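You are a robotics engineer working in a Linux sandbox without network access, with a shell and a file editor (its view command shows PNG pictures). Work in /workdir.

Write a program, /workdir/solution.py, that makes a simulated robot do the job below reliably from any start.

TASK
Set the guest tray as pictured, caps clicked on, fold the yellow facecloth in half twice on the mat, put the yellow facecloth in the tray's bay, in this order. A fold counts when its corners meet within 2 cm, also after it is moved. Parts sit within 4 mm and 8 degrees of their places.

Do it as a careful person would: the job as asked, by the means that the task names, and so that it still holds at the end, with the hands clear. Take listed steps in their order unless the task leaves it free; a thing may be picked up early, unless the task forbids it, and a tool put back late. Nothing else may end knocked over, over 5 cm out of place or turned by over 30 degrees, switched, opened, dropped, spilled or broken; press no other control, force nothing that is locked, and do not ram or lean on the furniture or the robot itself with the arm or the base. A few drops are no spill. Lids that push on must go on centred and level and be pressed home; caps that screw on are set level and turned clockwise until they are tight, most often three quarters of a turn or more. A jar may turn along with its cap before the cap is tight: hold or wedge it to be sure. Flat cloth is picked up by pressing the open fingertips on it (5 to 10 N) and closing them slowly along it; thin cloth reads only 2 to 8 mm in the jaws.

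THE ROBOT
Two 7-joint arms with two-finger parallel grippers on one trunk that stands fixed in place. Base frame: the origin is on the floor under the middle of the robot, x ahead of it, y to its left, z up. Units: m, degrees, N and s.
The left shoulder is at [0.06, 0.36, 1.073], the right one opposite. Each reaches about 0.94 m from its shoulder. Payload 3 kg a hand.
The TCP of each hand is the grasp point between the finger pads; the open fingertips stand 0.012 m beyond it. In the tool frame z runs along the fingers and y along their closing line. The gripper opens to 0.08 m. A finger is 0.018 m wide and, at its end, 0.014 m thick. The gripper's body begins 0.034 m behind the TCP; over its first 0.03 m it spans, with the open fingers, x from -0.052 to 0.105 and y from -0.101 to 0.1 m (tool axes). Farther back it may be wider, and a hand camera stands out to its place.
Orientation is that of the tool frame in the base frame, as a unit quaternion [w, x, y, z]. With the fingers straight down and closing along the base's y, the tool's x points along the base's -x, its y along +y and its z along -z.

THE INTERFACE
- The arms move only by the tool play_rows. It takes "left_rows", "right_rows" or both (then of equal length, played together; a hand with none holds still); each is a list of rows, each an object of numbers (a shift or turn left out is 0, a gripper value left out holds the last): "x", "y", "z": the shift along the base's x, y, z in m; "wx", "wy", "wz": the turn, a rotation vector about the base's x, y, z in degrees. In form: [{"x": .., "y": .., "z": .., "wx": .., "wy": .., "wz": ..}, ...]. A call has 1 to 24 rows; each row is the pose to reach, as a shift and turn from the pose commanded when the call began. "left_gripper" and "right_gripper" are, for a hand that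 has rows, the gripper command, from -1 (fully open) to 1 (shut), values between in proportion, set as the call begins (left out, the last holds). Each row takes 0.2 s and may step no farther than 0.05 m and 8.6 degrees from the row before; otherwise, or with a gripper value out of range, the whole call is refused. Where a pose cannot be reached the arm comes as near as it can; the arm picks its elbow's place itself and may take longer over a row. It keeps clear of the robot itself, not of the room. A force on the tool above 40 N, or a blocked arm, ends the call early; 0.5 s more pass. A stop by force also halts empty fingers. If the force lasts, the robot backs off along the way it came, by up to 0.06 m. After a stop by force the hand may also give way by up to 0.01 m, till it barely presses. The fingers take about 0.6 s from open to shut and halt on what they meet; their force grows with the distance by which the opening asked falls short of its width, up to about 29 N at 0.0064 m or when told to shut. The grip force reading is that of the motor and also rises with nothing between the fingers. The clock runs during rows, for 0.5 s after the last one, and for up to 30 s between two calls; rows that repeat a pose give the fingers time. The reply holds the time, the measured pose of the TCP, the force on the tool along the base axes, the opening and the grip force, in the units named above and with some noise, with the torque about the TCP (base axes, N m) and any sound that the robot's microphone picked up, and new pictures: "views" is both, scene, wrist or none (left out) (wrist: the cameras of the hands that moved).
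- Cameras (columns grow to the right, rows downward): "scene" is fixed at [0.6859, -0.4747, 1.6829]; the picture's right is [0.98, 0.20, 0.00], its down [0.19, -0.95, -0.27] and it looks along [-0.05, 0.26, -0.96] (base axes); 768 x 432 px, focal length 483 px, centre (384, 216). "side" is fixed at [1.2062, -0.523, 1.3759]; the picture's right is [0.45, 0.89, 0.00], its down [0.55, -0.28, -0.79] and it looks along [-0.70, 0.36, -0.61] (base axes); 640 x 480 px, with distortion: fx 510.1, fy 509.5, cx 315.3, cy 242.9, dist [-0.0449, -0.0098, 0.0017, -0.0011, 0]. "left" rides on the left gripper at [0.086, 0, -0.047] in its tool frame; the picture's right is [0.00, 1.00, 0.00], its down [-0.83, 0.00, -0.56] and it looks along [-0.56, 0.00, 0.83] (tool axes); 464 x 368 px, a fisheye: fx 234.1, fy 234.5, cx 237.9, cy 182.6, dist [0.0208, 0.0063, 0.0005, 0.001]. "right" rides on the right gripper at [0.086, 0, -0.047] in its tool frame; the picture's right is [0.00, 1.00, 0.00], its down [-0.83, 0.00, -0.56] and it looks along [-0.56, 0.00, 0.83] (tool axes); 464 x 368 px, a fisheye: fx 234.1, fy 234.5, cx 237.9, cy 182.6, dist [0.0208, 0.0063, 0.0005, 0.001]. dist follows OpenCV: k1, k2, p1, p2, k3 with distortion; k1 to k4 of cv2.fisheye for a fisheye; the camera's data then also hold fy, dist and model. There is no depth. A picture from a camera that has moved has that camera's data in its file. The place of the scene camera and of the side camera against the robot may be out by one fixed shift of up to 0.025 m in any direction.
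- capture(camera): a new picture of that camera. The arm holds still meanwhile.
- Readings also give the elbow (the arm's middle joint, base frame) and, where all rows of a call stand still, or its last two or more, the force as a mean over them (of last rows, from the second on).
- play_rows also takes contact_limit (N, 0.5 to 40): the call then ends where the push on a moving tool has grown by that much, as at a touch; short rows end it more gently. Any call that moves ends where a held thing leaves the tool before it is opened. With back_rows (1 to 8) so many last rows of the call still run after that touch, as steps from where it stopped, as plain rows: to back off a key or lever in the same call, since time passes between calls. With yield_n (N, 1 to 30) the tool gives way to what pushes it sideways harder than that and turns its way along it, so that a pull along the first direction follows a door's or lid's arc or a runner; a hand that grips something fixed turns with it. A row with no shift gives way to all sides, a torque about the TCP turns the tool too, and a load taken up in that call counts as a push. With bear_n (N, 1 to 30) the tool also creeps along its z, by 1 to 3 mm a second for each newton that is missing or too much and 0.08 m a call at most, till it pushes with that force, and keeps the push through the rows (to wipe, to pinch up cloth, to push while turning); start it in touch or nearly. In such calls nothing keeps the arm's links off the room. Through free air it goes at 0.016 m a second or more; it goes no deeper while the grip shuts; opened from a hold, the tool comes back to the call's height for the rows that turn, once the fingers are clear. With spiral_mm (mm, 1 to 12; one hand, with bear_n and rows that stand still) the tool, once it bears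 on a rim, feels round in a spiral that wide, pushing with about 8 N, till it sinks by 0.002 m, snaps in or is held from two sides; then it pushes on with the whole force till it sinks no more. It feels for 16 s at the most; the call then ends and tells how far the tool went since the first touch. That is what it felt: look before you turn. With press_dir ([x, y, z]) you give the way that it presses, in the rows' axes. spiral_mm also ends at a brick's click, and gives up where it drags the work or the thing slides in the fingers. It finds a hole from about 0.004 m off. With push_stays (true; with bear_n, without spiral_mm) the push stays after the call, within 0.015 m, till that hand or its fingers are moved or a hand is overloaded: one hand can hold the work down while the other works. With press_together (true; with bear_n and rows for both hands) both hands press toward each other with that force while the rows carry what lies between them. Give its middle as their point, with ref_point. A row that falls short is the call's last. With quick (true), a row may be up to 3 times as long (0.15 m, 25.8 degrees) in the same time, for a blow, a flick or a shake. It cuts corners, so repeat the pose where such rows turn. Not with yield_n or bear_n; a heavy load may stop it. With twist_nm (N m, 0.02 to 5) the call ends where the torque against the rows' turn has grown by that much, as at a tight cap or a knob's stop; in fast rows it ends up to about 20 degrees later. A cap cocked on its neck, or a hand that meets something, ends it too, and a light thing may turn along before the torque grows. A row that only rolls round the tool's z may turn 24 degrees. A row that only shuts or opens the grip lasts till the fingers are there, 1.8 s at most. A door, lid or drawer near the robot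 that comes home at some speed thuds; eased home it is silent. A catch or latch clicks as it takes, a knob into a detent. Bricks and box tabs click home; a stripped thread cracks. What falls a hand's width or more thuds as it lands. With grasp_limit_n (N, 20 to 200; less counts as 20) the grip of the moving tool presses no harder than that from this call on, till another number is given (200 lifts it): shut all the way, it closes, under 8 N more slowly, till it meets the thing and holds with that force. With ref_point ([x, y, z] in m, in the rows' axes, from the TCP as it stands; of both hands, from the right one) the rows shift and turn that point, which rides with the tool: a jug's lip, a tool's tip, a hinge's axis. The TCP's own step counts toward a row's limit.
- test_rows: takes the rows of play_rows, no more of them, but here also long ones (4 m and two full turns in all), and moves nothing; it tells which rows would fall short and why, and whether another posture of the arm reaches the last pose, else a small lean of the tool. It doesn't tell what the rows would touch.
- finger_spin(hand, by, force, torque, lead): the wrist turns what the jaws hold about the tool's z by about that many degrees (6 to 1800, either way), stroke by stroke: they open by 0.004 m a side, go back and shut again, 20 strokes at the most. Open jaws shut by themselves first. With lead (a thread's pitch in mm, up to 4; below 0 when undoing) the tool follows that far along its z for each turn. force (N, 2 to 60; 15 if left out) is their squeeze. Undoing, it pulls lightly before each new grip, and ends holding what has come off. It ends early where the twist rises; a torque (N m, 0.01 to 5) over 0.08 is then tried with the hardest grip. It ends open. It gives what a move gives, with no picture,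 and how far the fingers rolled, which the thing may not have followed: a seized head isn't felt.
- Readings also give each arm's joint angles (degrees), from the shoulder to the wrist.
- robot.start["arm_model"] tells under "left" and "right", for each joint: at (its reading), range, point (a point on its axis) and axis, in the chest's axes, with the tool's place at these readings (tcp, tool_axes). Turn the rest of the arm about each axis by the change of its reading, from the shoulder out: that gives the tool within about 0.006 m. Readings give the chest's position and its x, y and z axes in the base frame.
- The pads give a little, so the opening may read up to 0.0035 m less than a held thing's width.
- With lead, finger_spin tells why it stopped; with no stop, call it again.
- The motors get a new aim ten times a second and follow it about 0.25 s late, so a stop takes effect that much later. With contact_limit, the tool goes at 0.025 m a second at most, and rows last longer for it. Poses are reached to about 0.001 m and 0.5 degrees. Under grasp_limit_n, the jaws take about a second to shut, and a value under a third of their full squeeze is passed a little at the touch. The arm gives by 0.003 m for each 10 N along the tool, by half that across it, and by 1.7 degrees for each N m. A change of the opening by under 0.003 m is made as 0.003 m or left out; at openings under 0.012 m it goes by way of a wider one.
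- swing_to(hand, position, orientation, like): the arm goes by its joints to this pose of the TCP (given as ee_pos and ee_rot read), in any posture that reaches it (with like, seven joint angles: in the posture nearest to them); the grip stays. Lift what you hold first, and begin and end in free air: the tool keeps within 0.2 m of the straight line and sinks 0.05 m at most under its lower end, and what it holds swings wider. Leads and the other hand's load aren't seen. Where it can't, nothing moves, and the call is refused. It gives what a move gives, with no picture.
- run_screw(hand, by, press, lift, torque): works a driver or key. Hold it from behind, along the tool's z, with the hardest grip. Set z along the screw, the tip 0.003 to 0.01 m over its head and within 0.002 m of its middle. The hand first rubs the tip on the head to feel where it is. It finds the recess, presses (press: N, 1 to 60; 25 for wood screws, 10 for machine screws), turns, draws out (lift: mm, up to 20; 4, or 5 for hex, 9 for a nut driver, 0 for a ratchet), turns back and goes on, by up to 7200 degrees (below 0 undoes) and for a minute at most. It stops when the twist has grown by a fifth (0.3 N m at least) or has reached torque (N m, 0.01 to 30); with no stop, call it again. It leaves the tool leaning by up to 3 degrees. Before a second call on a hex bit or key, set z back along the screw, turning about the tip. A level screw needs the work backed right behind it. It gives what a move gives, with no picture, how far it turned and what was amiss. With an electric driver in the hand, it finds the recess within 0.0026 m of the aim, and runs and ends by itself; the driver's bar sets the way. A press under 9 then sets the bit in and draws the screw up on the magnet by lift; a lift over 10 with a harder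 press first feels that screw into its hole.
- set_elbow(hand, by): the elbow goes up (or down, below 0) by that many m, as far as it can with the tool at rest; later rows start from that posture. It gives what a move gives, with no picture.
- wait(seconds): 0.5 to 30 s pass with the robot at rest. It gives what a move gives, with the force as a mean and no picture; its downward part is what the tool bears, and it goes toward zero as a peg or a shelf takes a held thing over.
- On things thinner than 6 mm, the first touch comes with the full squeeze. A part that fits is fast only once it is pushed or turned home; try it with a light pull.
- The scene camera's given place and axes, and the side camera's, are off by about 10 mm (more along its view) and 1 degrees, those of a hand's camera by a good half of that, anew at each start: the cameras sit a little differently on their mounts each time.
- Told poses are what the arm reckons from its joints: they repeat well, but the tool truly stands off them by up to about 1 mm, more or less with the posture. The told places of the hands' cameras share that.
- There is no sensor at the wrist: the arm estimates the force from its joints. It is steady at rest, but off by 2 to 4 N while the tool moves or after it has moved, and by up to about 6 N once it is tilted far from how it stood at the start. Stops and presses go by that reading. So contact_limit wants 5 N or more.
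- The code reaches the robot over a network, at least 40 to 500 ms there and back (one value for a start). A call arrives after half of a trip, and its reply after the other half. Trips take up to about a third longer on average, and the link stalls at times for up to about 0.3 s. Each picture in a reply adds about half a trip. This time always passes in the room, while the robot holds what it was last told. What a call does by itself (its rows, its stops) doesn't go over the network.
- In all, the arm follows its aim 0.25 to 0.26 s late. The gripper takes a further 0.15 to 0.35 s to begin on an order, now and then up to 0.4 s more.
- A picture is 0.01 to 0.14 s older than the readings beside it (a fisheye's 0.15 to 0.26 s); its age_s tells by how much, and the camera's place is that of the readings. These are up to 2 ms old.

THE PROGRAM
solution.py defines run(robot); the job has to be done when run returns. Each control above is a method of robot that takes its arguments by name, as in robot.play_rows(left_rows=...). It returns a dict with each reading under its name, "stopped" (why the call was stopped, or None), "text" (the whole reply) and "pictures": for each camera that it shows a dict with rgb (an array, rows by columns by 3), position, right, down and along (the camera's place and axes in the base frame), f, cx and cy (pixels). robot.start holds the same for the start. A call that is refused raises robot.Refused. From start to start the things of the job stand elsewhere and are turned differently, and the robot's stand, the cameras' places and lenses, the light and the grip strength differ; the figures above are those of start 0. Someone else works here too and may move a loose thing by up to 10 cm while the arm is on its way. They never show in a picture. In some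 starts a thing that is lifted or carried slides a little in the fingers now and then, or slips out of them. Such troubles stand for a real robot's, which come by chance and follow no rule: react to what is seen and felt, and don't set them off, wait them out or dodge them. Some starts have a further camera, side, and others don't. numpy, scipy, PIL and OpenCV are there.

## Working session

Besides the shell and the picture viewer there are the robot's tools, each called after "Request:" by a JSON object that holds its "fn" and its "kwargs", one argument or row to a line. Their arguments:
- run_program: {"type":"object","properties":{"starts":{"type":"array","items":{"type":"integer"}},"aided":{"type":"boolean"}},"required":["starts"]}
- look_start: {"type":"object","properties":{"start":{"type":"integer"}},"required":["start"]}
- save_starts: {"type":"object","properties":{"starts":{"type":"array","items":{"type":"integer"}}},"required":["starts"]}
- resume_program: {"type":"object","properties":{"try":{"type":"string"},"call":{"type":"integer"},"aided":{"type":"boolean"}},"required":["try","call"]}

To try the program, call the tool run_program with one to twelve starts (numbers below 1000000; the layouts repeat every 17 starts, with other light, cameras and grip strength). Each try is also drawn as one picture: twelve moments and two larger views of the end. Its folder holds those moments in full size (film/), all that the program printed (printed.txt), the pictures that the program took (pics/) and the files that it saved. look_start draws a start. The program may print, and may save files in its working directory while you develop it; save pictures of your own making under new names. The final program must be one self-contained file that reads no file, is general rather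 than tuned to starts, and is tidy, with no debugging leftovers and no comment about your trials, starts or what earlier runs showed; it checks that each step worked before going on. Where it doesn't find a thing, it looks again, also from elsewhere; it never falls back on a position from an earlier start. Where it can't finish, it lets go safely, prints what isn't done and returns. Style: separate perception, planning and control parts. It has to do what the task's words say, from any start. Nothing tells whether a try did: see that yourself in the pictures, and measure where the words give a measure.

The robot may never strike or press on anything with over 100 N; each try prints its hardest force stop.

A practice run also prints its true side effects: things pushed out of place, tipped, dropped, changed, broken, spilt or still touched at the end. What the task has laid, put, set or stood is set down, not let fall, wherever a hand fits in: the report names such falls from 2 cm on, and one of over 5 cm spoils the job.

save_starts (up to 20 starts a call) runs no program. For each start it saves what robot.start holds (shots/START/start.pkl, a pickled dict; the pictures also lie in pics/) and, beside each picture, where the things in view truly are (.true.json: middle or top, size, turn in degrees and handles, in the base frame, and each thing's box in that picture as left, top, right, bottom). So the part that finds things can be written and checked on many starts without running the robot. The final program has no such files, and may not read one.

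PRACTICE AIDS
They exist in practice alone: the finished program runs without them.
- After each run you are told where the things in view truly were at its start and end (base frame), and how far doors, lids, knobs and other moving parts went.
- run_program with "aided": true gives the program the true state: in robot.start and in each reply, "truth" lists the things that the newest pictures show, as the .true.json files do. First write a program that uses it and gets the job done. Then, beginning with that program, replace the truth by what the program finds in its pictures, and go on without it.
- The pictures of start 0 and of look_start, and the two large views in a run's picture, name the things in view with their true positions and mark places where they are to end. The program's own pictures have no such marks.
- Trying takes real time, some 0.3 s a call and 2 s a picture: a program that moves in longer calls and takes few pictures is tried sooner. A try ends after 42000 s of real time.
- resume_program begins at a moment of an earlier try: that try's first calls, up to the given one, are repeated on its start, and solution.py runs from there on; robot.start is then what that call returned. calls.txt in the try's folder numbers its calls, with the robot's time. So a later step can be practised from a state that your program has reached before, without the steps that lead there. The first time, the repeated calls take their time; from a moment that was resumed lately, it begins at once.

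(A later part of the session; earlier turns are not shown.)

```bash
cd /workdir && cat src/d_cloth.py src/f_rig.py src/j_run.py
```

```text
# ======================================================================================
# Perception: the cloth
# ======================================================================================

CLOTH_SIDE, CLOTH_THICKNESS = 0.25, 0.006
STRIPE_FROM_EDGE, LAYER_STEP = 0.037, 0.06
FOLDED_GIRTH = 0.248
CLOTH_CHART = Chart((-0.3, -0.3), (0.42, 0.26), 0.001)


@dataclass
class Tip:
    """A point that stands out of the cloth's outline; its merit tells how like a true corner it is."""
    xy: np.ndarray
    inward: float
    merit: float
    index: int


@dataclass
class Flap:
    """A band across a folded cloth, from the fold's back: how far the top layer reaches along it, and how far any."""
    start: np.ndarray
    way: float
    top: float
    whole: float

    @property
    def short(self):
        """How far the top layer falls short of the bottom one, which has the rest of their common length."""
        return FOLDED_GIRTH - 2 * self.top

    @property
    def gap(self):
        """How far the ends of all the layers lie apart."""
        return self.whole - min(self.top, self.top + self.short)

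    def at(self, distance):
        return self.start + distance * direction(self.way)


class ClothSight:
    """The cloth as seen from straight above."""

    def __init__(self, view, z=0.009):
        self.view, self.z = view, z
        yellow = cv2.dilate(cloth_mask(view).astype(np.uint8), disc(2))
        near = cv2.dilate(yellow, disc(8))
        on_mat = silhouette(view, resample(rectangle(*MAT_HALF - 0.006, MAT_TOP), 0.02))
        not_green = ((view.chroma[..., 0] - view.grey[0] > -0.05) & (view.light > 3.3)) | (view.light > 5.4)
        body = cv2.morphologyEx(np.where(on_mat, near * not_green, yellow), cv2.MORPH_OPEN, disc(1)) > 0
        self.mask = cv2.erode((CLOTH_CHART.of(view, body, z) > 0.5).astype(np.uint8), disc(3)) > 0
        pale = cv2.morphologyEx((body & (view.likeness("yellow") < 0.45)).astype(np.uint8), cv2.MORPH_OPEN, disc(2))
        self.stripes = CLOTH_CHART.of(view, pale, z) > 0.5
        self.area = self.mask.sum() * CLOTH_CHART.cell ** 2
        contours = cv2.findContours(self.mask.astype(np.uint8), cv2.RETR_EXTERNAL, cv2.CHAIN_APPROX_NONE)[0]
        self.outline = np.zeros((0, 2))
        if contours:
            cells = ndimage.gaussian_filter1d(max(contours, key=len)[::-1, 0].astype(float), 1.5, axis=0, mode="wrap")
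            self.outline = resample(CLOTH_CHART.low + cells * CLOTH_CHART.cell, 0.003)

    def covers(self, xy):
        cells = np.moveaxis((np.asarray(xy) - CLOTH_CHART.low)[..., ::-1] / CLOTH_CHART.cell, -1, 0)
        return ndimage.map_coordinates(self.mask, cells, order=0)

    def _bend(self, span):
        """How sharply the outline turns at each point, taken over that span to either side."""
        step = round(span / length(self.outline[1] - self.outline[0]))
        before, after = self.outline - np.roll(self.outline, step, 0), np.roll(self.outline, -step, 0) - self.outline
        turn = np.arctan2(after[:, 1], after[:, 0]) - np.arctan2(before[:, 1], before[:, 0])
        return wrap(np.degrees(turn)), after - before

    @cached_property
    def tips(self):
        (sharp, _), (broad, inward) = self._bend(0.009), self._bend(0.03)
        strength = sharp + broad
        stripes = CLOTH_CHART.xy[self.stripes]
        tips = []
        for k in np.flatnonzero((strength == ndimage.maximum_filter1d(strength, 15, mode="wrap")) & (broad > 25)):
            reach = np.linalg.norm(stripes - self.outline[k], axis=1)
            striped = min(np.sum((reach > 0.02) & (reach < 0.055)) / 400, 1) - min(np.sum(reach < 0.015) / 60, 1)
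            merit = min(sharp[k], 85) / 85 + min(broad[k], 90) / 90 + 0.6 * striped - 1.5
            tips.append(Tip(self.outline[k], heading(inward[k]), merit, k))
        return tips

    def promise(self, tip, other):
        """How likely two tips are the ends of one edge of the cloth."""
        steps = abs(wrap(tip.index - other.index, 0, len(self.outline)))
        run = steps * np.linalg.norm(np.diff(self.outline, axis=0), axis=1).mean()
        too_far = np.clip((length(tip.xy - other.xy) - CLOTH_SIDE - 0.01) / 0.03, 0, 1)
        return tip.merit + other.merit - 1.3 * min(abs(run - CLOTH_SIDE) / 0.04, 1) - 3 * too_far

    def edges(self, way):
        """The corners of the edge that faces away from that heading and of the one that faces it, each left to right."""
        back_to_front = self.corners[np.argsort(self.corners @ direction(way))].reshape(2, 2, 2)
        return np.array([edge[np.argsort(edge @ direction(way - 90))] for edge in back_to_front])

    def is_whole(self):
        """Whether all of the outline lies within the picture."""
        return len(self.outline) and self.view.shows(np.column_stack([self.outline, np.full(len(self.outline), self.z)]), 8).all()

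    def is_folded(self, fold, way):
        """Whether the outline is a rectangle as wide as that fold toward a heading leaves it."""
        box = np.prod(cv2.minAreaRect(self.outline.astype(np.float32))[1])
        width = np.ptp(self.outline @ direction(heading(np.diff(self.edges(way), axis=0).sum((0, 1))) + 90))
        return (0.93 < fold.layers * self.area / CLOTH_SIDE ** 2 < 1.3 and self.area > 0.83 * box
                and fold.widths[0] < width < fold.widths[1])

    def is_flat(self):
        corners = self.corners
        sides, diagonals = (np.linalg.norm(corners - np.roll(corners, k, 0), axis=1) for k in (1, 2))
        return (self.area > 0.93 * CLOTH_SIDE ** 2 and np.abs(sides - CLOTH_SIDE).max() < 0.013
                and diagonals.min() > np.sqrt(2) * CLOTH_SIDE - 0.02)

    @cached_property
    def middle(self):
        """The spot that lies deepest within the outline."""
        depth = cv2.distanceTransform(self.mask.astype(np.uint8), cv2.DIST_L2, 3)
        return CLOTH_CHART.xy[np.unravel_index(np.argmax(depth), depth.shape)]

    @cached_property
    def corners(self):
        """The corners of the largest quadrilateral in the outline, anticlockwise."""
        hull = cv2.convexHull(self.outline.astype(np.float32))[:, 0]
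        box = cv2.boxPoints(cv2.minAreaRect(hull))
        middle = box.mean(0)
        return np.array([hull[np.argmax((hull - middle) @ (corner - middle))] for corner in box], float)

    def flap(self, way, side, behind):
        """Measure from the fold's back toward a heading, along the edge that faces toward the heading side.

        This sight is from over the open edge; the other, behind, is from over the fold's back.
        """
        back, front = self.edges(side)[1][::int(np.sign(wrap(way - side))) * -1]
        way = heading(front - back)
        inward = direction(way - 90 * np.sign(wrap(side - way)))
        along, across = np.arange(-0.03, 0.2, 0.001), np.arange(0.02, 0.046, 0.001)
        band = back + along[:, None, None] * direction(way) + across[:, None] * inward
        from_back, from_front = (along[np.mean(sight.covers(band), axis=1) > 0.2] for sight in (behind, self))
        if not len(from_back) or not len(from_front):
            return Flap(back, way, 0.0, 0.0)
        first, last = from_back[0] - 0.002, from_front[-1] + 0.002
        pixels = self.view.project(np.dstack([band, np.full(band.shape[:2], self.z + CLOTH_THICKNESS)]))
        red = self.view.sample(np.log(self.view.rgb[..., 0] + 4.0), pixels, 0)
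        yellow = self.view.sample(self.view.likeness("yellow"), pixels, 0)
        steps = np.max([self._steps(red, slant) for slant in np.linspace(-0.4, 0.4, 9)], axis=0)
        striped = ndimage.binary_opening(np.mean(yellow < 0.5, axis=1) > 0.8, np.ones(7)) & (along > first + 0.02) & (along < last - 0.008)
        steps[ndimage.binary_dilation(striped, iterations=6) | (along < first + 0.07) | (along > last - 0.005)] = 0
        self.debug = along - first, steps, striped
        peaks = along[(steps > LAYER_STEP) & (steps == ndimage.maximum_filter1d(steps, 7))]
        ends = [last, *peaks[:1], *(along[striped][:1] + STRIPE_FROM_EDGE)]
        return Flap(back + first * direction(way) + across.mean() * inward, way, min(ends) - first, last - first)

    @staticmethod
    def _steps(brightness, slant):
        """How sharply a band darkens at each point of its length, across lines with that slant."""
        rows, columns = np.indices(brightness.shape)
        profile = ndimage.map_coordinates(brightness, [rows + slant * (columns - columns.mean()), columns], order=1, mode="nearest").mean(1)
        fall = -ndimage.gaussian_filter1d(profile, 1.0, order=1)
        return 4 * (fall - np.clip(ndimage.median_filter(fall, 13), 0, None))


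# ======================================================================================
# Control: the arms
# ======================================================================================

FULL_OPENING = 0.08
ROWS_PER_CALL = 20


class Rig:
    """Both arms and the cameras, addressed in the bench frame."""

    def __init__(self, robot):
        self.robot = robot
        self.reading = robot.start
        self.bench = Frame.level(0, 0, 0, 0)
        self.mounts, self.greys = {}, {}
        self.snaps = 0
        self._aims = {}

    def shoulder(self, side):
        chest = Frame(np.array(self.reading["chest position"]), np.array(self.reading["chest axes"]).T)
        return self.bench.local(chest(self.robot.start["arm_model"][side]["point"][0]))

    def frame(self, side):
        w, x, y, z = self.reading[side + "_ee_rot"]
        axes = Rotation.from_quat([x, y, z, w]).as_matrix()
        return self.bench.inverse() @ Frame(np.array(self.reading[side + "_ee_pos"]), axes)

    def pose(self, side):
        """The measured pose, its yaw unwound as far as the wrist is."""
        frame = self.frame(side)
        outward = heading(frame.origin - self.shoulder(side))
        return frame.hand_pose(outward - HANDED[side] * self.reading[side + "_joint angles"][6])

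    def width(self, side):
        return self.reading[side + "_gripper_width"]

    def holds_something(self, side):
        return self.width(side) > 0.001 and self.reading[side + "_finger_force"] > 10

    def force(self, side):
        return np.array(self.reading[side + "_force"]) @ self.bench.axes

    def look(self, camera):
        picture = self.robot.capture(camera=camera)["pictures"][camera]
        return View(picture, self.bench, self.mounts.get(camera), self.greys.get(camera))

    def _aim(self, side):
        """The frame that the hand was last told to take, in the bench frame."""
        return self.bench.inverse() @ self._aims[side] if side in self._aims else self.frame(side)

    def _rows(self, side, poses):
        """The poses as shifts and turns from the hand's aim; turns run on beyond half a circle."""
        rows, first, turn = [], self._aim(side), np.zeros(3)
        for goal in map(Frame.of_hand, poses):
            short = Rotation.from_matrix(goal.axes @ first.axes.T).as_rotvec(degrees=True)
            turn = min((short, short * (1 - 360 / max(length(short), 1e-9))), key=lambda way: length(way - turn))
            values = [*self.bench.axes @ (goal.origin - first.origin), *self.bench.axes @ turn]
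            rows.append(dict(zip(("x", "y", "z", "wx", "wy", "wz"), map(float, values))))
        return rows

    def _call(self, paths, **arguments):
        """One call of rows; a hand that ends far from its aim is reckoned from where it stands."""
        self.reading = self.robot.play_rows(**{side + "_rows": self._rows(side, path) for side, path in paths.items()}, **arguments)
        stopped = self.reading["stopped"] or ("out of reach" if "out of reach" in self.reading["text"] else None)
        self.snaps += any(entry.startswith("heard") and ("snap" in entry or "click" in entry)
                          for entry in self.reading["text"].splitlines())
        for side, path in paths.items():
            aim = Frame.of_hand(path[-1])
            miss = aim.inverse() @ self.frame(side)
            MISS(side, self.frame(side).origin - aim.origin, np.degrees(Rotation.from_matrix(miss.axes).as_rotvec()))
            self._aims[side] = self.bench @ aim
            if stopped or length(miss.origin) > 0.0025 or Rotation.from_matrix(miss.axes).magnitude() > 0.025:
                del self._aims[side]
        return stopped

    def can(self, routes):
        """Whether the hands named can go through these poses together."""
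        rows = {side + "_rows": self._rows(side, line(self.pose(side), route[0], 4) + route[1:]) for side, route in routes.items()}
        try:
            return "fall short" not in self.robot.test_rows(**rows)["text"]
        except self.robot.Refused:
            return False

    def play(self, paths, openings=None, **options):
        """Run a list of poses for each hand named, one pose a row. Returns why it stopped, or None."""
        count = len(next(iter(paths.values())))
        size = int(np.ceil(count / np.ceil(count / ROWS_PER_CALL)))
        grips = {side + "_gripper": float(np.clip(1 - 2 * opening / FULL_OPENING, -1, 1)) for side, opening in (openings or {}).items()}
        for first in range(0, count, size):
            if stopped := self._call({side: path[first:first + size] for side, path in paths.items()}, **grips, **options):
                return stopped
        return None

    def move_both(self, routes, openings=None, step=0.04, hold=0, **options):
        """Take each hand named along straight legs through its poses, all in step."""
        now = {side: self.pose(side) for side in routes}
        paths = {side: [] for side in routes}
        for leg in zip(*routes.values()):
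            count = max(steps_between(now[side], goal, step) for side, goal in zip(routes, leg))
            for side, goal in zip(routes, leg):
                paths[side] += line(now[side], goal, count)
                now[side] = goal
        return self.play({side: path + [path[-1]] * hold for side, path in paths.items()}, openings, **options)

    def move(self, side, *route, opening=None, **options):
        return self.move_both({side: route}, None if opening is None else {side: opening}, **options)

    def stay(self, sides, rows, opening=None, **options):
        """Hold the pose for some rows, to work the fingers or to press."""
        openings = None if opening is None else {side: opening for side in sides}
        return self.play({side: [self._aim(side).hand_pose(0)] * rows for side in sides}, openings, **options)

    def grip(self, sides, opening=0.0, **options):
        """Work the fingers and wait until they have come to rest."""
        self.stay(sides, 5, opening, **options)
        for _ in range(3):
            before = [self.width(side) for side in sides]
            if all(abs(width - opening) < 0.002 and opening for width in before):
                break
            self.stay(sides, 1, **options)
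            if np.allclose([self.width(side) for side in sides], before, atol=0.0005):
                break

    def is_twisted(self, side):
        """Whether the arm has drifted out of its natural, elbow-up posture."""
        joints = self.reading[side + "_joint angles"]
        return abs(joints[2]) > 55 or abs(joints[4]) > 120

    def untwist(self, side):
        """Rise into free air and swing back to the natural posture."""
        now = self.pose(side)
        self.move(side, Arm(self.shoulder(side), side).within_reach(at_height(now, max(now[2], 0.25))))
        outward = heading(now[:2] - self.shoulder(side)[:2])
        yaw = wrap(now[3], outward + HANDED[side] * 50)
        goal = self.bench @ Frame.of_hand(pose(self.shoulder(side)[:2] + 0.55 * direction(outward), max(now[2], 0.32), yaw))
        x, y, z, w = Rotation.from_matrix(goal.axes).as_quat()
        like = [HANDED[side] * wrap(outward + self.bench.yaw), 10, 0, 120, 0, 50, HANDED[side] * (outward - yaw)]
        with suppress(self.robot.Refused):
            self.reading = self.robot.swing_to(hand=side, position=goal.origin.tolist(), orientation=[w, x, y, z], like=like)
            self._aims.pop(side, None)


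# ======================================================================================
# The whole job
# ======================================================================================

def withdraw(rig):
    """Lower whatever a hand still holds until it touches, let go and take both hands clear."""
    for side in HANDED:
        if rig.holds_something(side):
            rig.move(side, at_height(rig.pose(side), 0.03), step=0.02, contact_limit=7)
            rig.grip([side], min(rig.width(side) + 0.02, FULL_OPENING))
        rig.move(side, Arm(rig.shoulder(side), side).within_reach(at_height(rig.pose(side), max(rig.pose(side)[2], 0.22))))


def run(robot):
    rig = Rig(robot)
    HOOK(rig)
    to_do = ["set the tray", "fold the facecloth and put it in the bay"]
    try:
        find_mat(rig)
        rest_left_arm(rig)
        calibrate_hand_camera(rig)
        worker = Worker(rig)
        to_do[:1] = [f"put the {part.name} in its place" for part in TraySetter(worker).set_tray()]
        STAGE("tray")
        Folder(worker).fold_and_stow()
        to_do.pop()
    except (Trouble, robot.Refused) as trouble:
        print(f"Stopped: {trouble}.")
    withdraw(rig)
    print(f"Not done: {'; '.join(to_do)}." if to_do else "The tray is set and the folded facecloth lies in its bay.")
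```

```bash
cd /workdir && cat src/g_worker.py src/h_tray.py
```

```text
# ======================================================================================
# Control: getting about the bench
# ======================================================================================

HAND = "right"
LEFT_REST = np.array([0.32, 0.4, 1.13])
SURVEYS = ((170, -0.1), (10, -0.06), (110, 0.02))


def find_mat(rig):
    """Set the rig's bench frame roughly, from the cameras that overlook the table."""
    cameras = ["scene"]
    for retreat in (0.0, 0.1, 0.1):
        if retreat:
            rig.move_both({side: [rig.pose(side) + [-retreat / 2, outward * retreat, retreat, 0, 0, 0]]
                           for side, outward in (("left", 1), ("right", -1))})
            cameras = list(rig.robot.start["pictures"])
        if bench := find_bench([rig.look(camera) for camera in cameras]):
            rig.bench = bench
            return
    raise Trouble("the mat and the tray were not found")


def left_rest(rig):
    rest = rig.bench.local(LEFT_REST)
    return pose(rest, rest[2], heading(rest - rig.shoulder("left")))


def rest_left_arm(rig):
    now = rig.pose("left")
    rig.move("left", at_height(now, max(now[2], OVER_BOARD)), left_rest(rig))
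    if rig.is_twisted("left"):
        rig.untwist("left")
        rig.move("left", left_rest(rig))


def calibrate_hand_camera(rig):
    """Look at the mat from all sides, to learn its exact place and how the camera sits on the hand."""
    rig.move(HAND, at_height(rig.pose(HAND), max(rig.pose(HAND)[2], 0.24)))
    views = []
    for _ in range(3):
        arm, corner = Arm(rig.shoulder(HAND)), MAT_HALF * [1, -1]
        for hand_pose in [arm.looking_at((0, 0), 0.27, -60, -30),
                          *(pose(corner, 0.125, arm.outward(corner) + turn) for turn in (-40, 50, 140)),
                          arm.looking_at((0.06, 0), 0.25, 170, -25), arm.looking_at((0, 0), 0.28, 50, -25)]:
            height = max(hand_pose[2], rig.pose(HAND)[2])
            rig.move(HAND, at_height(rig.pose(HAND), height), at_height(hand_pose, height), hand_pose, opening=FULL_OPENING, hold=1)
            views.append(rig.look(HAND))
        rig.greys[HAND] = np.median([view.grey for view in views], axis=0)
        for view in views:
            view.grey = rig.greys[HAND]
        rig.bench, rig.mounts[HAND], share = calibrate(views, rig.bench, (45, 30, 20, 12, 6, 3, 2, 2), rig.mounts.get(HAND))
        NOTE("calibrated", share)
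        if share > 0.45:
            return
    raise Trouble("the mat's edge was not seen clearly enough to measure by")


class Worker:
    """The right arm at the bench: it travels over what stands there, and looks.

    Its load is the part that it holds, with that part's frame in the tool.
    """

    def __init__(self, rig):
        self.rig, self.scene = rig, Scene()
        self.arm = Arm(rig.shoulder(HAND))
        self.planner = Planner(self.scene, self.arm)
        self.load = None

    @property
    def pose(self):
        return self.rig.pose(HAND)

    def go(self, goal, opening=None):
        """Travel to a pose in free air, by way of a higher one if the way is blocked. Returns why it stopped, or None."""
        wound = self.arm.wound(goal)
        goal = goal if wound is None else wound
        stopped = None
        for _ in range(2):
            if self.load is None and (stopped or self.rig.is_twisted(HAND)):
                self.rig.untwist(HAND)
            elif stopped:
                self.rise(0.05)
            route = self.planner.route(self.pose, goal, max(opening or 0, self.rig.width(HAND)), self.load)
            stopped = self.rig.move(HAND, *route, opening=None if self.load else opening, step=0.028 if self.load else 0.04, hold=1)
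            if not stopped or "left the tool" in stopped:
                break
        return stopped

    def rise(self, by):
        return self.rig.move(HAND, self.arm.within_reach(raised(self.pose, by)), step=0.025, hold=1)

    def lower(self, target, limit=8):
        """Go straight down to a pose, or until something is touched. Returns the height left."""
        target = np.array([*target[:3], wrap(target[3], self.pose[3]), *target[4:]])
        if length((target - self.pose)[:2]) > 0.002 or np.abs(target - self.pose)[3:].max() > 1.5:
            self.rig.move(HAND, at_height(target, self.pose[2]), step=0.02)
        self.rig.move(HAND, target, step=0.02, contact_limit=limit)
        return self.pose[2] - target[2]

    def look(self):
        return self.rig.look(HAND)

    def look_down(self, xy, height, turn=170, pitch=-34):
        """A picture of a spot, with the hand turned by that much from the way the arm reaches."""
        hand_pose = self.arm.looking_at(xy, height, turn, pitch)
        if self.scene.tray is None:
            self.rig.move(HAND, hand_pose, hold=1)
        else:
            self.go(hand_pose, FULL_OPENING)
        return self.look()

    def look_overhead(self, xy, height, yaw):
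        self.go(self.arm.within_reach(overhead(xy, height, yaw)), FULL_OPENING)
        return self.look()

    def survey(self, turn, y):
        """Look over the whole bench for the tray and the upright parts. Returns the pictures."""
        views = [self.look_down((x, y), 0.27, turn, -34 if turn > 90 else -15) for x in (0.08, 0.2, 0.33, 0.46)]
        expected = self.scene.tray.xy if self.scene.tray else TRAY_BESIDE_MAT
        if any(self.scene.see_tray(view) for view in sorted(views, key=lambda view: abs(view.frame.xy[0] - expected[0] - 0.085))):
            self.scene.survey(views)
            views.append(self.find_tray())
        return views

    def find_all(self):
        """Survey the bench until the tray and all the parts are seen, from other sides if need be."""
        for turn, y in SURVEYS:
            self.survey(turn, y)
            if len(self.scene.loose) == len(KIT):
                break
        if self.scene.tray is None:
            raise Trouble("the tray was not found")

    def find(self, part, near=None):
        """Look for a part that may lie anyhow: first round a spot, then all over the bench. Tells whether it was found."""
        self.scene.forget(part)
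        if near is not None:
            self.scene.see_changes(view := self.look_down(near, 0.3))
            if self.pick_out(part, [view]):
                return True
        return any(self.pick_out(part, self.survey(turn, y)) for turn, y in SURVEYS)

    def pick_out(self, part, views):
        """Look from three sides at the spots where these pictures hint at a part. Tells whether it was found."""
        NOTE("seek", part.name)
        for xy in self.scene.suspects(views, part)[:2]:
            close = [self.look_down(xy, 0.2, turn, pitch) for turn, pitch in ((175, -8), (55, -4), (-65, -4))]
            if self.scene.see_tumbled(close, part, xy):
                CHECK("tumbled", part, self.scene.loose[part])
                return True
        return False

    def look_at_tray(self, turn, height=0.24):
        """A picture from straight above the tray's holders if the tray is found in it, else None."""
        spot = self.scene.tray(TRAY_HOLDERS)[:2]
        view = self.look_overhead(spot, height, self.arm.outward(spot) + turn)
        return view if self.scene.see_tray(view) else None

    def find_tray(self):
        """Locate the tray from straight above, following it if it has been moved. Returns the picture."""
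        for height in (0.24, 0.24, 0.36, 0.24):
            spot = self.scene.tray(TRAY_HOLDERS)[:2]
            is_far = self.arm.stretch(overhead(spot, height, self.arm.outward(spot) + WORKING_TURN)) > FULL_STRETCH
            view = self.look_at_tray(170 if is_far else WORKING_TURN, height)
            CHECK("tray", None, self.scene.tray)
            if view and length(self.scene.tray(TRAY_HOLDERS)[:2] - spot) < 0.03:
                return view
        raise Trouble("the tray was not found")

    def true_up_camera(self):
        """Look at a cap and at the tray from three sides each, to take the last error out of the camera's mount."""
        caps = [part for part in self.scene.loose if part.shape is CAP]
        on_cap, on_tray = [], []
        for cap in sorted(caps, key=lambda part: (part.colour == "cream", self.scene.loose[part].xy[0]))[:1]:
            for turn in (WORKING_TURN - 110, WORKING_TURN, WORKING_TURN + 110):
                xy = self.scene.loose[cap].xy
                self.go(pose(xy, HOVER + 0.025, self.arm.outward(xy) + turn), FULL_OPENING)
                if self.scene.see_part(view := self.look(), cap):
                    on_cap.append((view.frame, self.scene.loose[cap]([0, 0, CAP.height / 2])))
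        for turn in (WORKING_TURN + 110, WORKING_TURN - 90, WORKING_TURN):
            if view := self.look_at_tray(turn):
                on_tray.append((view.frame, self.scene.tray(TRAY_HOLDERS)))
        NOTE("sightings", *[1000 * (np.array([p for _, p in s]) - s[0][1])[1:, :2].ravel().round(4) for s in (on_cap, on_tray) if s])
        self.rig.mounts[HAND] = true_up(self.rig.mounts[HAND], [on_cap, on_tray])
        self.find_tray()

    def find_cloth(self):
        for xy, height, turn in (((0, -0.03), 0.34, 60), ((0.08, -0.03), 0.4, 0), ((0.25, -0.05), 0.36, 150)):
            if self.scene.see_cloth(self.look_down(xy, height, turn, -28)):
                return
        raise Trouble("the cloth was not found")


# ======================================================================================
# The job: setting the tray
# ======================================================================================

TRAY_ON_MAT = Frame.level(-0.068, 0.078, MAT_TOP, 0)
ENTRY = {BOTTLE: 0.018, CAP: 0.012, POT: 0.0105, LID: 0.007, DISH: 0.0055, REST: 0.015, SOAP: 0.004}
INSIDE = {BOTTLE: 0.014, CAP: 0.008, POT: 0.007, LID: 0.004, DISH: 0.003, REST: 0.0115, SOAP: 0.012}
HOME_PRESS = 28


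class TraySetter:
    """Slides the tray onto the mat, where all its places are in reach, fills it and slides it back."""

    def __init__(self, worker):
        self.worker, self.rig, self.scene, self.planner = worker, worker.rig, worker.scene, worker.planner

    def set_tray(self):
        """Returns the parts that are not in their places at the end."""
        self.worker.find_all()
        home = self.scene.tray
        for attempt in range(2):
            self.fetch_tray()
            if attempt == 0:
                self.worker.true_up_camera()
            self.fill_tray()
            self.slide_tray(home, 0.006)
            if self.missing() or self.is_undisturbed():
                break
        return self.missing()

    def missing(self):
        return [part for part in KIT if part not in self.scene.placed]

    def is_undisturbed(self):
        """Look at the placed parts once more."""
        view = self.worker.find_tray()
        for part in KIT:
            if part.shape in (DISH, SOAP):
                self.scene.see_placed(view, part, 0.001)
        return not self.missing()

    def fetch_tray(self):
        self.park_cloth()
        for _ in range(4):
            in_lane = [part for part, frame in self.scene.loose.items()
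                       if frame.xy[1] + part.shape.radius > LANE_EDGE + 0.01 and not self.scene.over_tray(frame.xy)]
            moves = [move for part in in_lane for move in self.planner.aside(part, lambda xy: xy[1] > LANE_EDGE - 0.04)]
            if not moves:
                break
            self.make(moves[0])
        self.slide_tray(TRAY_ON_MAT, 0.012)

    def fill_tray(self):
        """Keep working at the first part on the sheet for which something can be done."""
        for looks in (1, 2):
            moves_left, looks_left = dict.fromkeys(KIT, 10), dict.fromkeys(KIT, looks)
            while any(self.work_at(part, moves_left, looks_left) for part in self.due()):
                pass

    def due(self):
        """The missing parts that have none missing beneath them."""
        missing = self.missing()
        return [part for k, part in enumerate(missing) if all(other.place[:2] != part.place[:2] for other in missing[:k])]

    def work_at(self, part, moves_left, looks_left):
        """Make a move for a part, or look for it anew if there is none. Tells whether anything was done."""
        if moves_left[part] and part in self.scene.loose and (moves := self.planner.toward_place(part)):
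            moves_left[part] -= 1
            self.make(moves[0])
        elif looks_left[part]:
            NOTE("M no move", part.name)
            looks_left[part] -= 1
            self.worker.find(part)
        else:
            return False
        return True

    def park_cloth(self):
        """Move the heap of cloth to the front of the mat, and turn over what still reaches into the tray's way."""
        for attempt in range(8):
            self.worker.find_cloth()
            cloth = self.scene.cloth[:, :2]
            in_lane = cloth[cloth[:, 1] > LANE_EDGE]
            NOTE("cloth", len(cloth), len(in_lane), cloth.min(0), cloth.max(0))
            if len(in_lane) < 3:
                return
            if attempt == 0 or len(in_lane) > len(cloth) / 4:
                self.shift_cloth(*self.planner.parking(cloth), 0.06)
            else:
                tip = cloth[np.linalg.norm(cloth - in_lane[np.argmax(in_lane[:, 1])], axis=1) < 0.04].mean(0)
                goal = np.array([np.clip(cloth[:, 0].mean(), -0.08, 0.02), TABLE_FRONT + 0.07])
                self.shift_cloth(*(Frame.level(*xy, 0, heading(goal - tip) + 90) for xy in (tip, goal)), 0.11)
        raise Trouble("the cloth could not be cleared out of the tray's way")

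    def shift_cloth(self, start, goal, arch):
        self.worker.go(pose(start.xy, 0.09, start.yaw), FULL_OPENING)
        self.worker.lower(pose(start.xy, 0.018, start.yaw), 14)
        self.rig.grip([HAND], 0.006)
        if not self.rig.holds_something(HAND):
            self.rig.grip([HAND])
        lifted, end = at_height(self.worker.pose, 0.06), pose(goal.xy, 0.06, self.worker.pose[3] + wrap(goal.yaw - start.yaw))
        self.rig.move(HAND, lifted, at_height((lifted + end) / 2, arch), end, step=0.025)
        self.worker.lower(at_height(end, 0.024))
        self.rig.grip([HAND], 0.07)
        self.worker.rise(0.08)

    def slide_tray(self, goal, tolerance):
        """Draw the tray by its near wall, lifted over the mat's edge, while its far end slides."""
        for _ in range(5):
            error = goal.inverse() @ self.scene.tray
            NOTE("tray error", error.xy, error.yaw)
            if length(error.xy) < tolerance and abs(error.yaw) < 300 * tolerance:
                return
            start, end = (pose(frame([TRAY_ENDS[0], 0, 0]), frame.origin[2] + 0.0222, frame.yaw + 90) for frame in (self.scene.tray, goal))
            self.worker.go(raised(start, 0.05), 0.03)
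            if self.worker.lower(start, 10) < 0.003:
                self.rig.grip([HAND])
                if self.rig.width(HAND) > 0.002:
                    lift = [0, 0, 0.014, 0, 0, 2.4]
                    self.rig.move(HAND, start + lift, step=0.008) or self.rig.move(HAND, end + lift, step=0.02, contact_limit=20)
                    self.rig.move(HAND, pose(self.worker.pose, end[2], self.worker.pose[3]), step=0.006, contact_limit=14)
                    self.scene.expect_tray(self.worker.pose[:2] - TRAY_ENDS[0] * direction(goal.yaw), goal.yaw)
                self.rig.grip([HAND], 0.03)
            self.worker.rise(0.06)
            self.worker.find_tray()
        raise Trouble("the tray could not be slid")

    def make(self, move):
        """Carry out a move as far as it goes; the scene tells how it has ended."""
        NOTE("move", move.part.name, move.final, move.grasp.pose, move.grasp.opening, move.goal.xy)
        if self.take(move):
            self.insert(move) if move.final else self.set_aside(move)

    def take(self, move):
        """Have a close look at a part and grip it. Tells whether it is held."""
        part, grasp = move.part, move.grasp
        expected = self.scene.frames()[part]
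        self.scene.forget(part)
        self.scene.loose[part] = expected
        self.worker.go(raised(grasp.on(expected), HOVER), grasp.opening)
        view = self.worker.look()
        self.scene.see_changes(view)
        if not self.scene.see_part(view, part):
            self.worker.find(part, expected.xy)
            return False
        CHECK("seen", part, self.scene.loose[part])
        change = expected.inverse() @ self.scene.loose[part]
        if length(change.origin) > 0.008 or max(abs(change.yaw), change.tilt) > 6:
            return False
        target = grasp.on(self.scene.loose[part])
        if self.worker.lower(target, 10) < 0.003:
            self.rig.grip([HAND])
            if self.holds(grasp):
                off = self.rig.frame(HAND).local(target[:3]) * [1, 0, 1]
                self.worker.load = part, Frame(off, np.eye(3)) @ grasp.held()
                self.scene.forget(part)
                return True
            self.rig.grip([HAND], grasp.opening)
        self.worker.rise(HOVER)
        self.worker.find(part, expected.xy)
        return False

    def holds(self, grasp):
        return max(grasp.width - 0.0045, 0.0008) < self.rig.width(HAND) < grasp.width + 0.003

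    def hand_for(self, frame):
        """The pose of the hand that puts its load at that frame."""
        return (frame @ self.worker.load[1].inverse()).hand_pose(self.worker.pose[3])

    def carry(self, move, frame, height):
        """Bring the held part so high over a frame. Tells whether it is still in the hand."""
        self.worker.go(raised(self.hand_for(frame), height))
        if self.holds(move.grasp):
            return True
        NOTE("dropped", move.part.name)
        self.let_go(move)
        self.worker.find(move.part, self.worker.pose[:2])
        return False

    def let_go(self, move):
        """Open a little and rise; a finger that opens wide tends to draw the soap along."""
        self.rig.grip([HAND], move.grasp.width + (0.003 if move.part.shape is SOAP else 0.007))
        self.worker.load = None
        self.worker.rise(0.045)

    def set_aside(self, move):
        if self.carry(move, move.goal, 0.022):
            self.worker.lower(raised(self.hand_for(move.goal), -0.002), 7)
            self.scene.loose[move.part] = move.goal
            self.let_go(move)
            if move.grasp.end_pitch is not None:
                self.worker.find(move.part, move.goal.xy)

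    def insert(self, move):
        """Put a held part into its place and see that it sits there; if it will not go in, put it down to be gripped anew."""
        part, snaps = move.part, self.rig.snaps
        turn = self.scene.place_of(part).inverse() @ move.goal
        for attempt in range(3):
            place = self.scene.place_of(part) @ turn
            if not self.carry(move, place, ENTRY[part.shape] + 0.022):
                return
            CHECK("held", part, self.rig.frame(HAND) @ self.worker.load[1])
            if (attempt or self.scene.tray_stays(self.worker.look())) and self.seat(move, place):
                self.let_go(move)
                return self.click_on(part, snaps) if part.shape is CAP else self.inspect(part)
            if self.holds(move.grasp) and attempt < 2:
                self.worker.find_tray()
        in_bay = Move(part, move.grasp, self.scene.tray @ Frame.level(0, 0, TRAY_FLOOR, turn.yaw), False)
        self.set_aside(self.planner.resting(part, move.grasp, place) or in_bay)

    def seat(self, move, place):
        """Lower a held part into its holder, feeling for the way in if it meets the rim. Tells whether it went in."""
        shape, target = move.part.shape, self.hand_for(place)
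        gap = self.worker.lower(raised(target, -0.002), 7) - 0.002
        NOTE("gap", gap)
        if gap > INSIDE[shape] and self.holds(move.grasp):
            self.rig.stay([HAND], 3, bear_n=9, spiral_mm=4)
            gap = self.worker.pose[2] - target[2]
            NOTE("gap after spiral", gap)
        if gap <= INSIDE[shape] and shape in (CAP, LID):
            self.rig.stay([HAND], 8, bear_n=HOME_PRESS)
            gap = self.worker.pose[2] - target[2]
            NOTE("gap after press", gap)
        return -0.012 < gap <= INSIDE[shape]

    def click_on(self, cap, snaps):
        """A cap is in place once a further click has been heard; if none has, press it with the shut fingertips."""
        place = self.scene.place_of(cap)
        if self.rig.snaps == snaps:
            top = place([0, 0, CAP.height + FINGERTIP])
            self.rig.grip([HAND])
            self.worker.lower(pose(top, top[2], self.worker.pose[3]), 7)
            self.rig.stay([HAND], 10, bear_n=30)
            NOTE("gap after push", self.worker.pose[2] - top[2])
            self.worker.rise(0.03)
        if self.rig.snaps > snaps:
            self.scene.placed[cap] = self.scene.tray.inverse() @ place
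        self.worker.find_tray()

    def inspect(self, part):
        """Look whether a part sits in its place: from above, and if it does not show there, from two sides."""
        NOTE("inspect", part.name)
        self.scene.see_placed(self.worker.find_tray(), part)
        for turn in (WORKING_TURN, WORKING_TURN + 60):
            if part not in self.scene.frames():
                top = self.scene.place_of(part)([0, 0, part.shape.height + HOVER])
                self.worker.go(pose(top, top[2], self.worker.arm.outward(top) + turn), FULL_OPENING)
                self.scene.see_placed(self.worker.look(), part)
        CHECK("placed", part, self.scene.frames().get(part, self.scene.place_of(part)))
```

```bash
cd /workdir && python ts.py 41_38,49 x | cut -c1-220 | head -120
```

```text
start38  tB#67:0 pB#80:18s0 cB#94:1 oB#106[lost#113][DROP#113]<tumbled orange bottle 0.4900 [0.167 0.079 0.028] 92><no move orange bottle><tumbled orange bottle 0.6200 [0.167 0.077 0.024] 89> tC#142:2 pC#156:2 cC#169:4 d
start49  tB#67:0 pB#79:0 cB#92:16s-1 oB#105:1 tC#117:2 pC#130:2 cC#144:2 oC#158:2 pot~#172 dish~#182<tumbled soap dish 0.9100 [ 0.522 -0.07   0.001] 1> dish~#195<tumbled soap dish 0.9900 [ 0.523 -0.07  -0.   ] 0> dish~#2
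```

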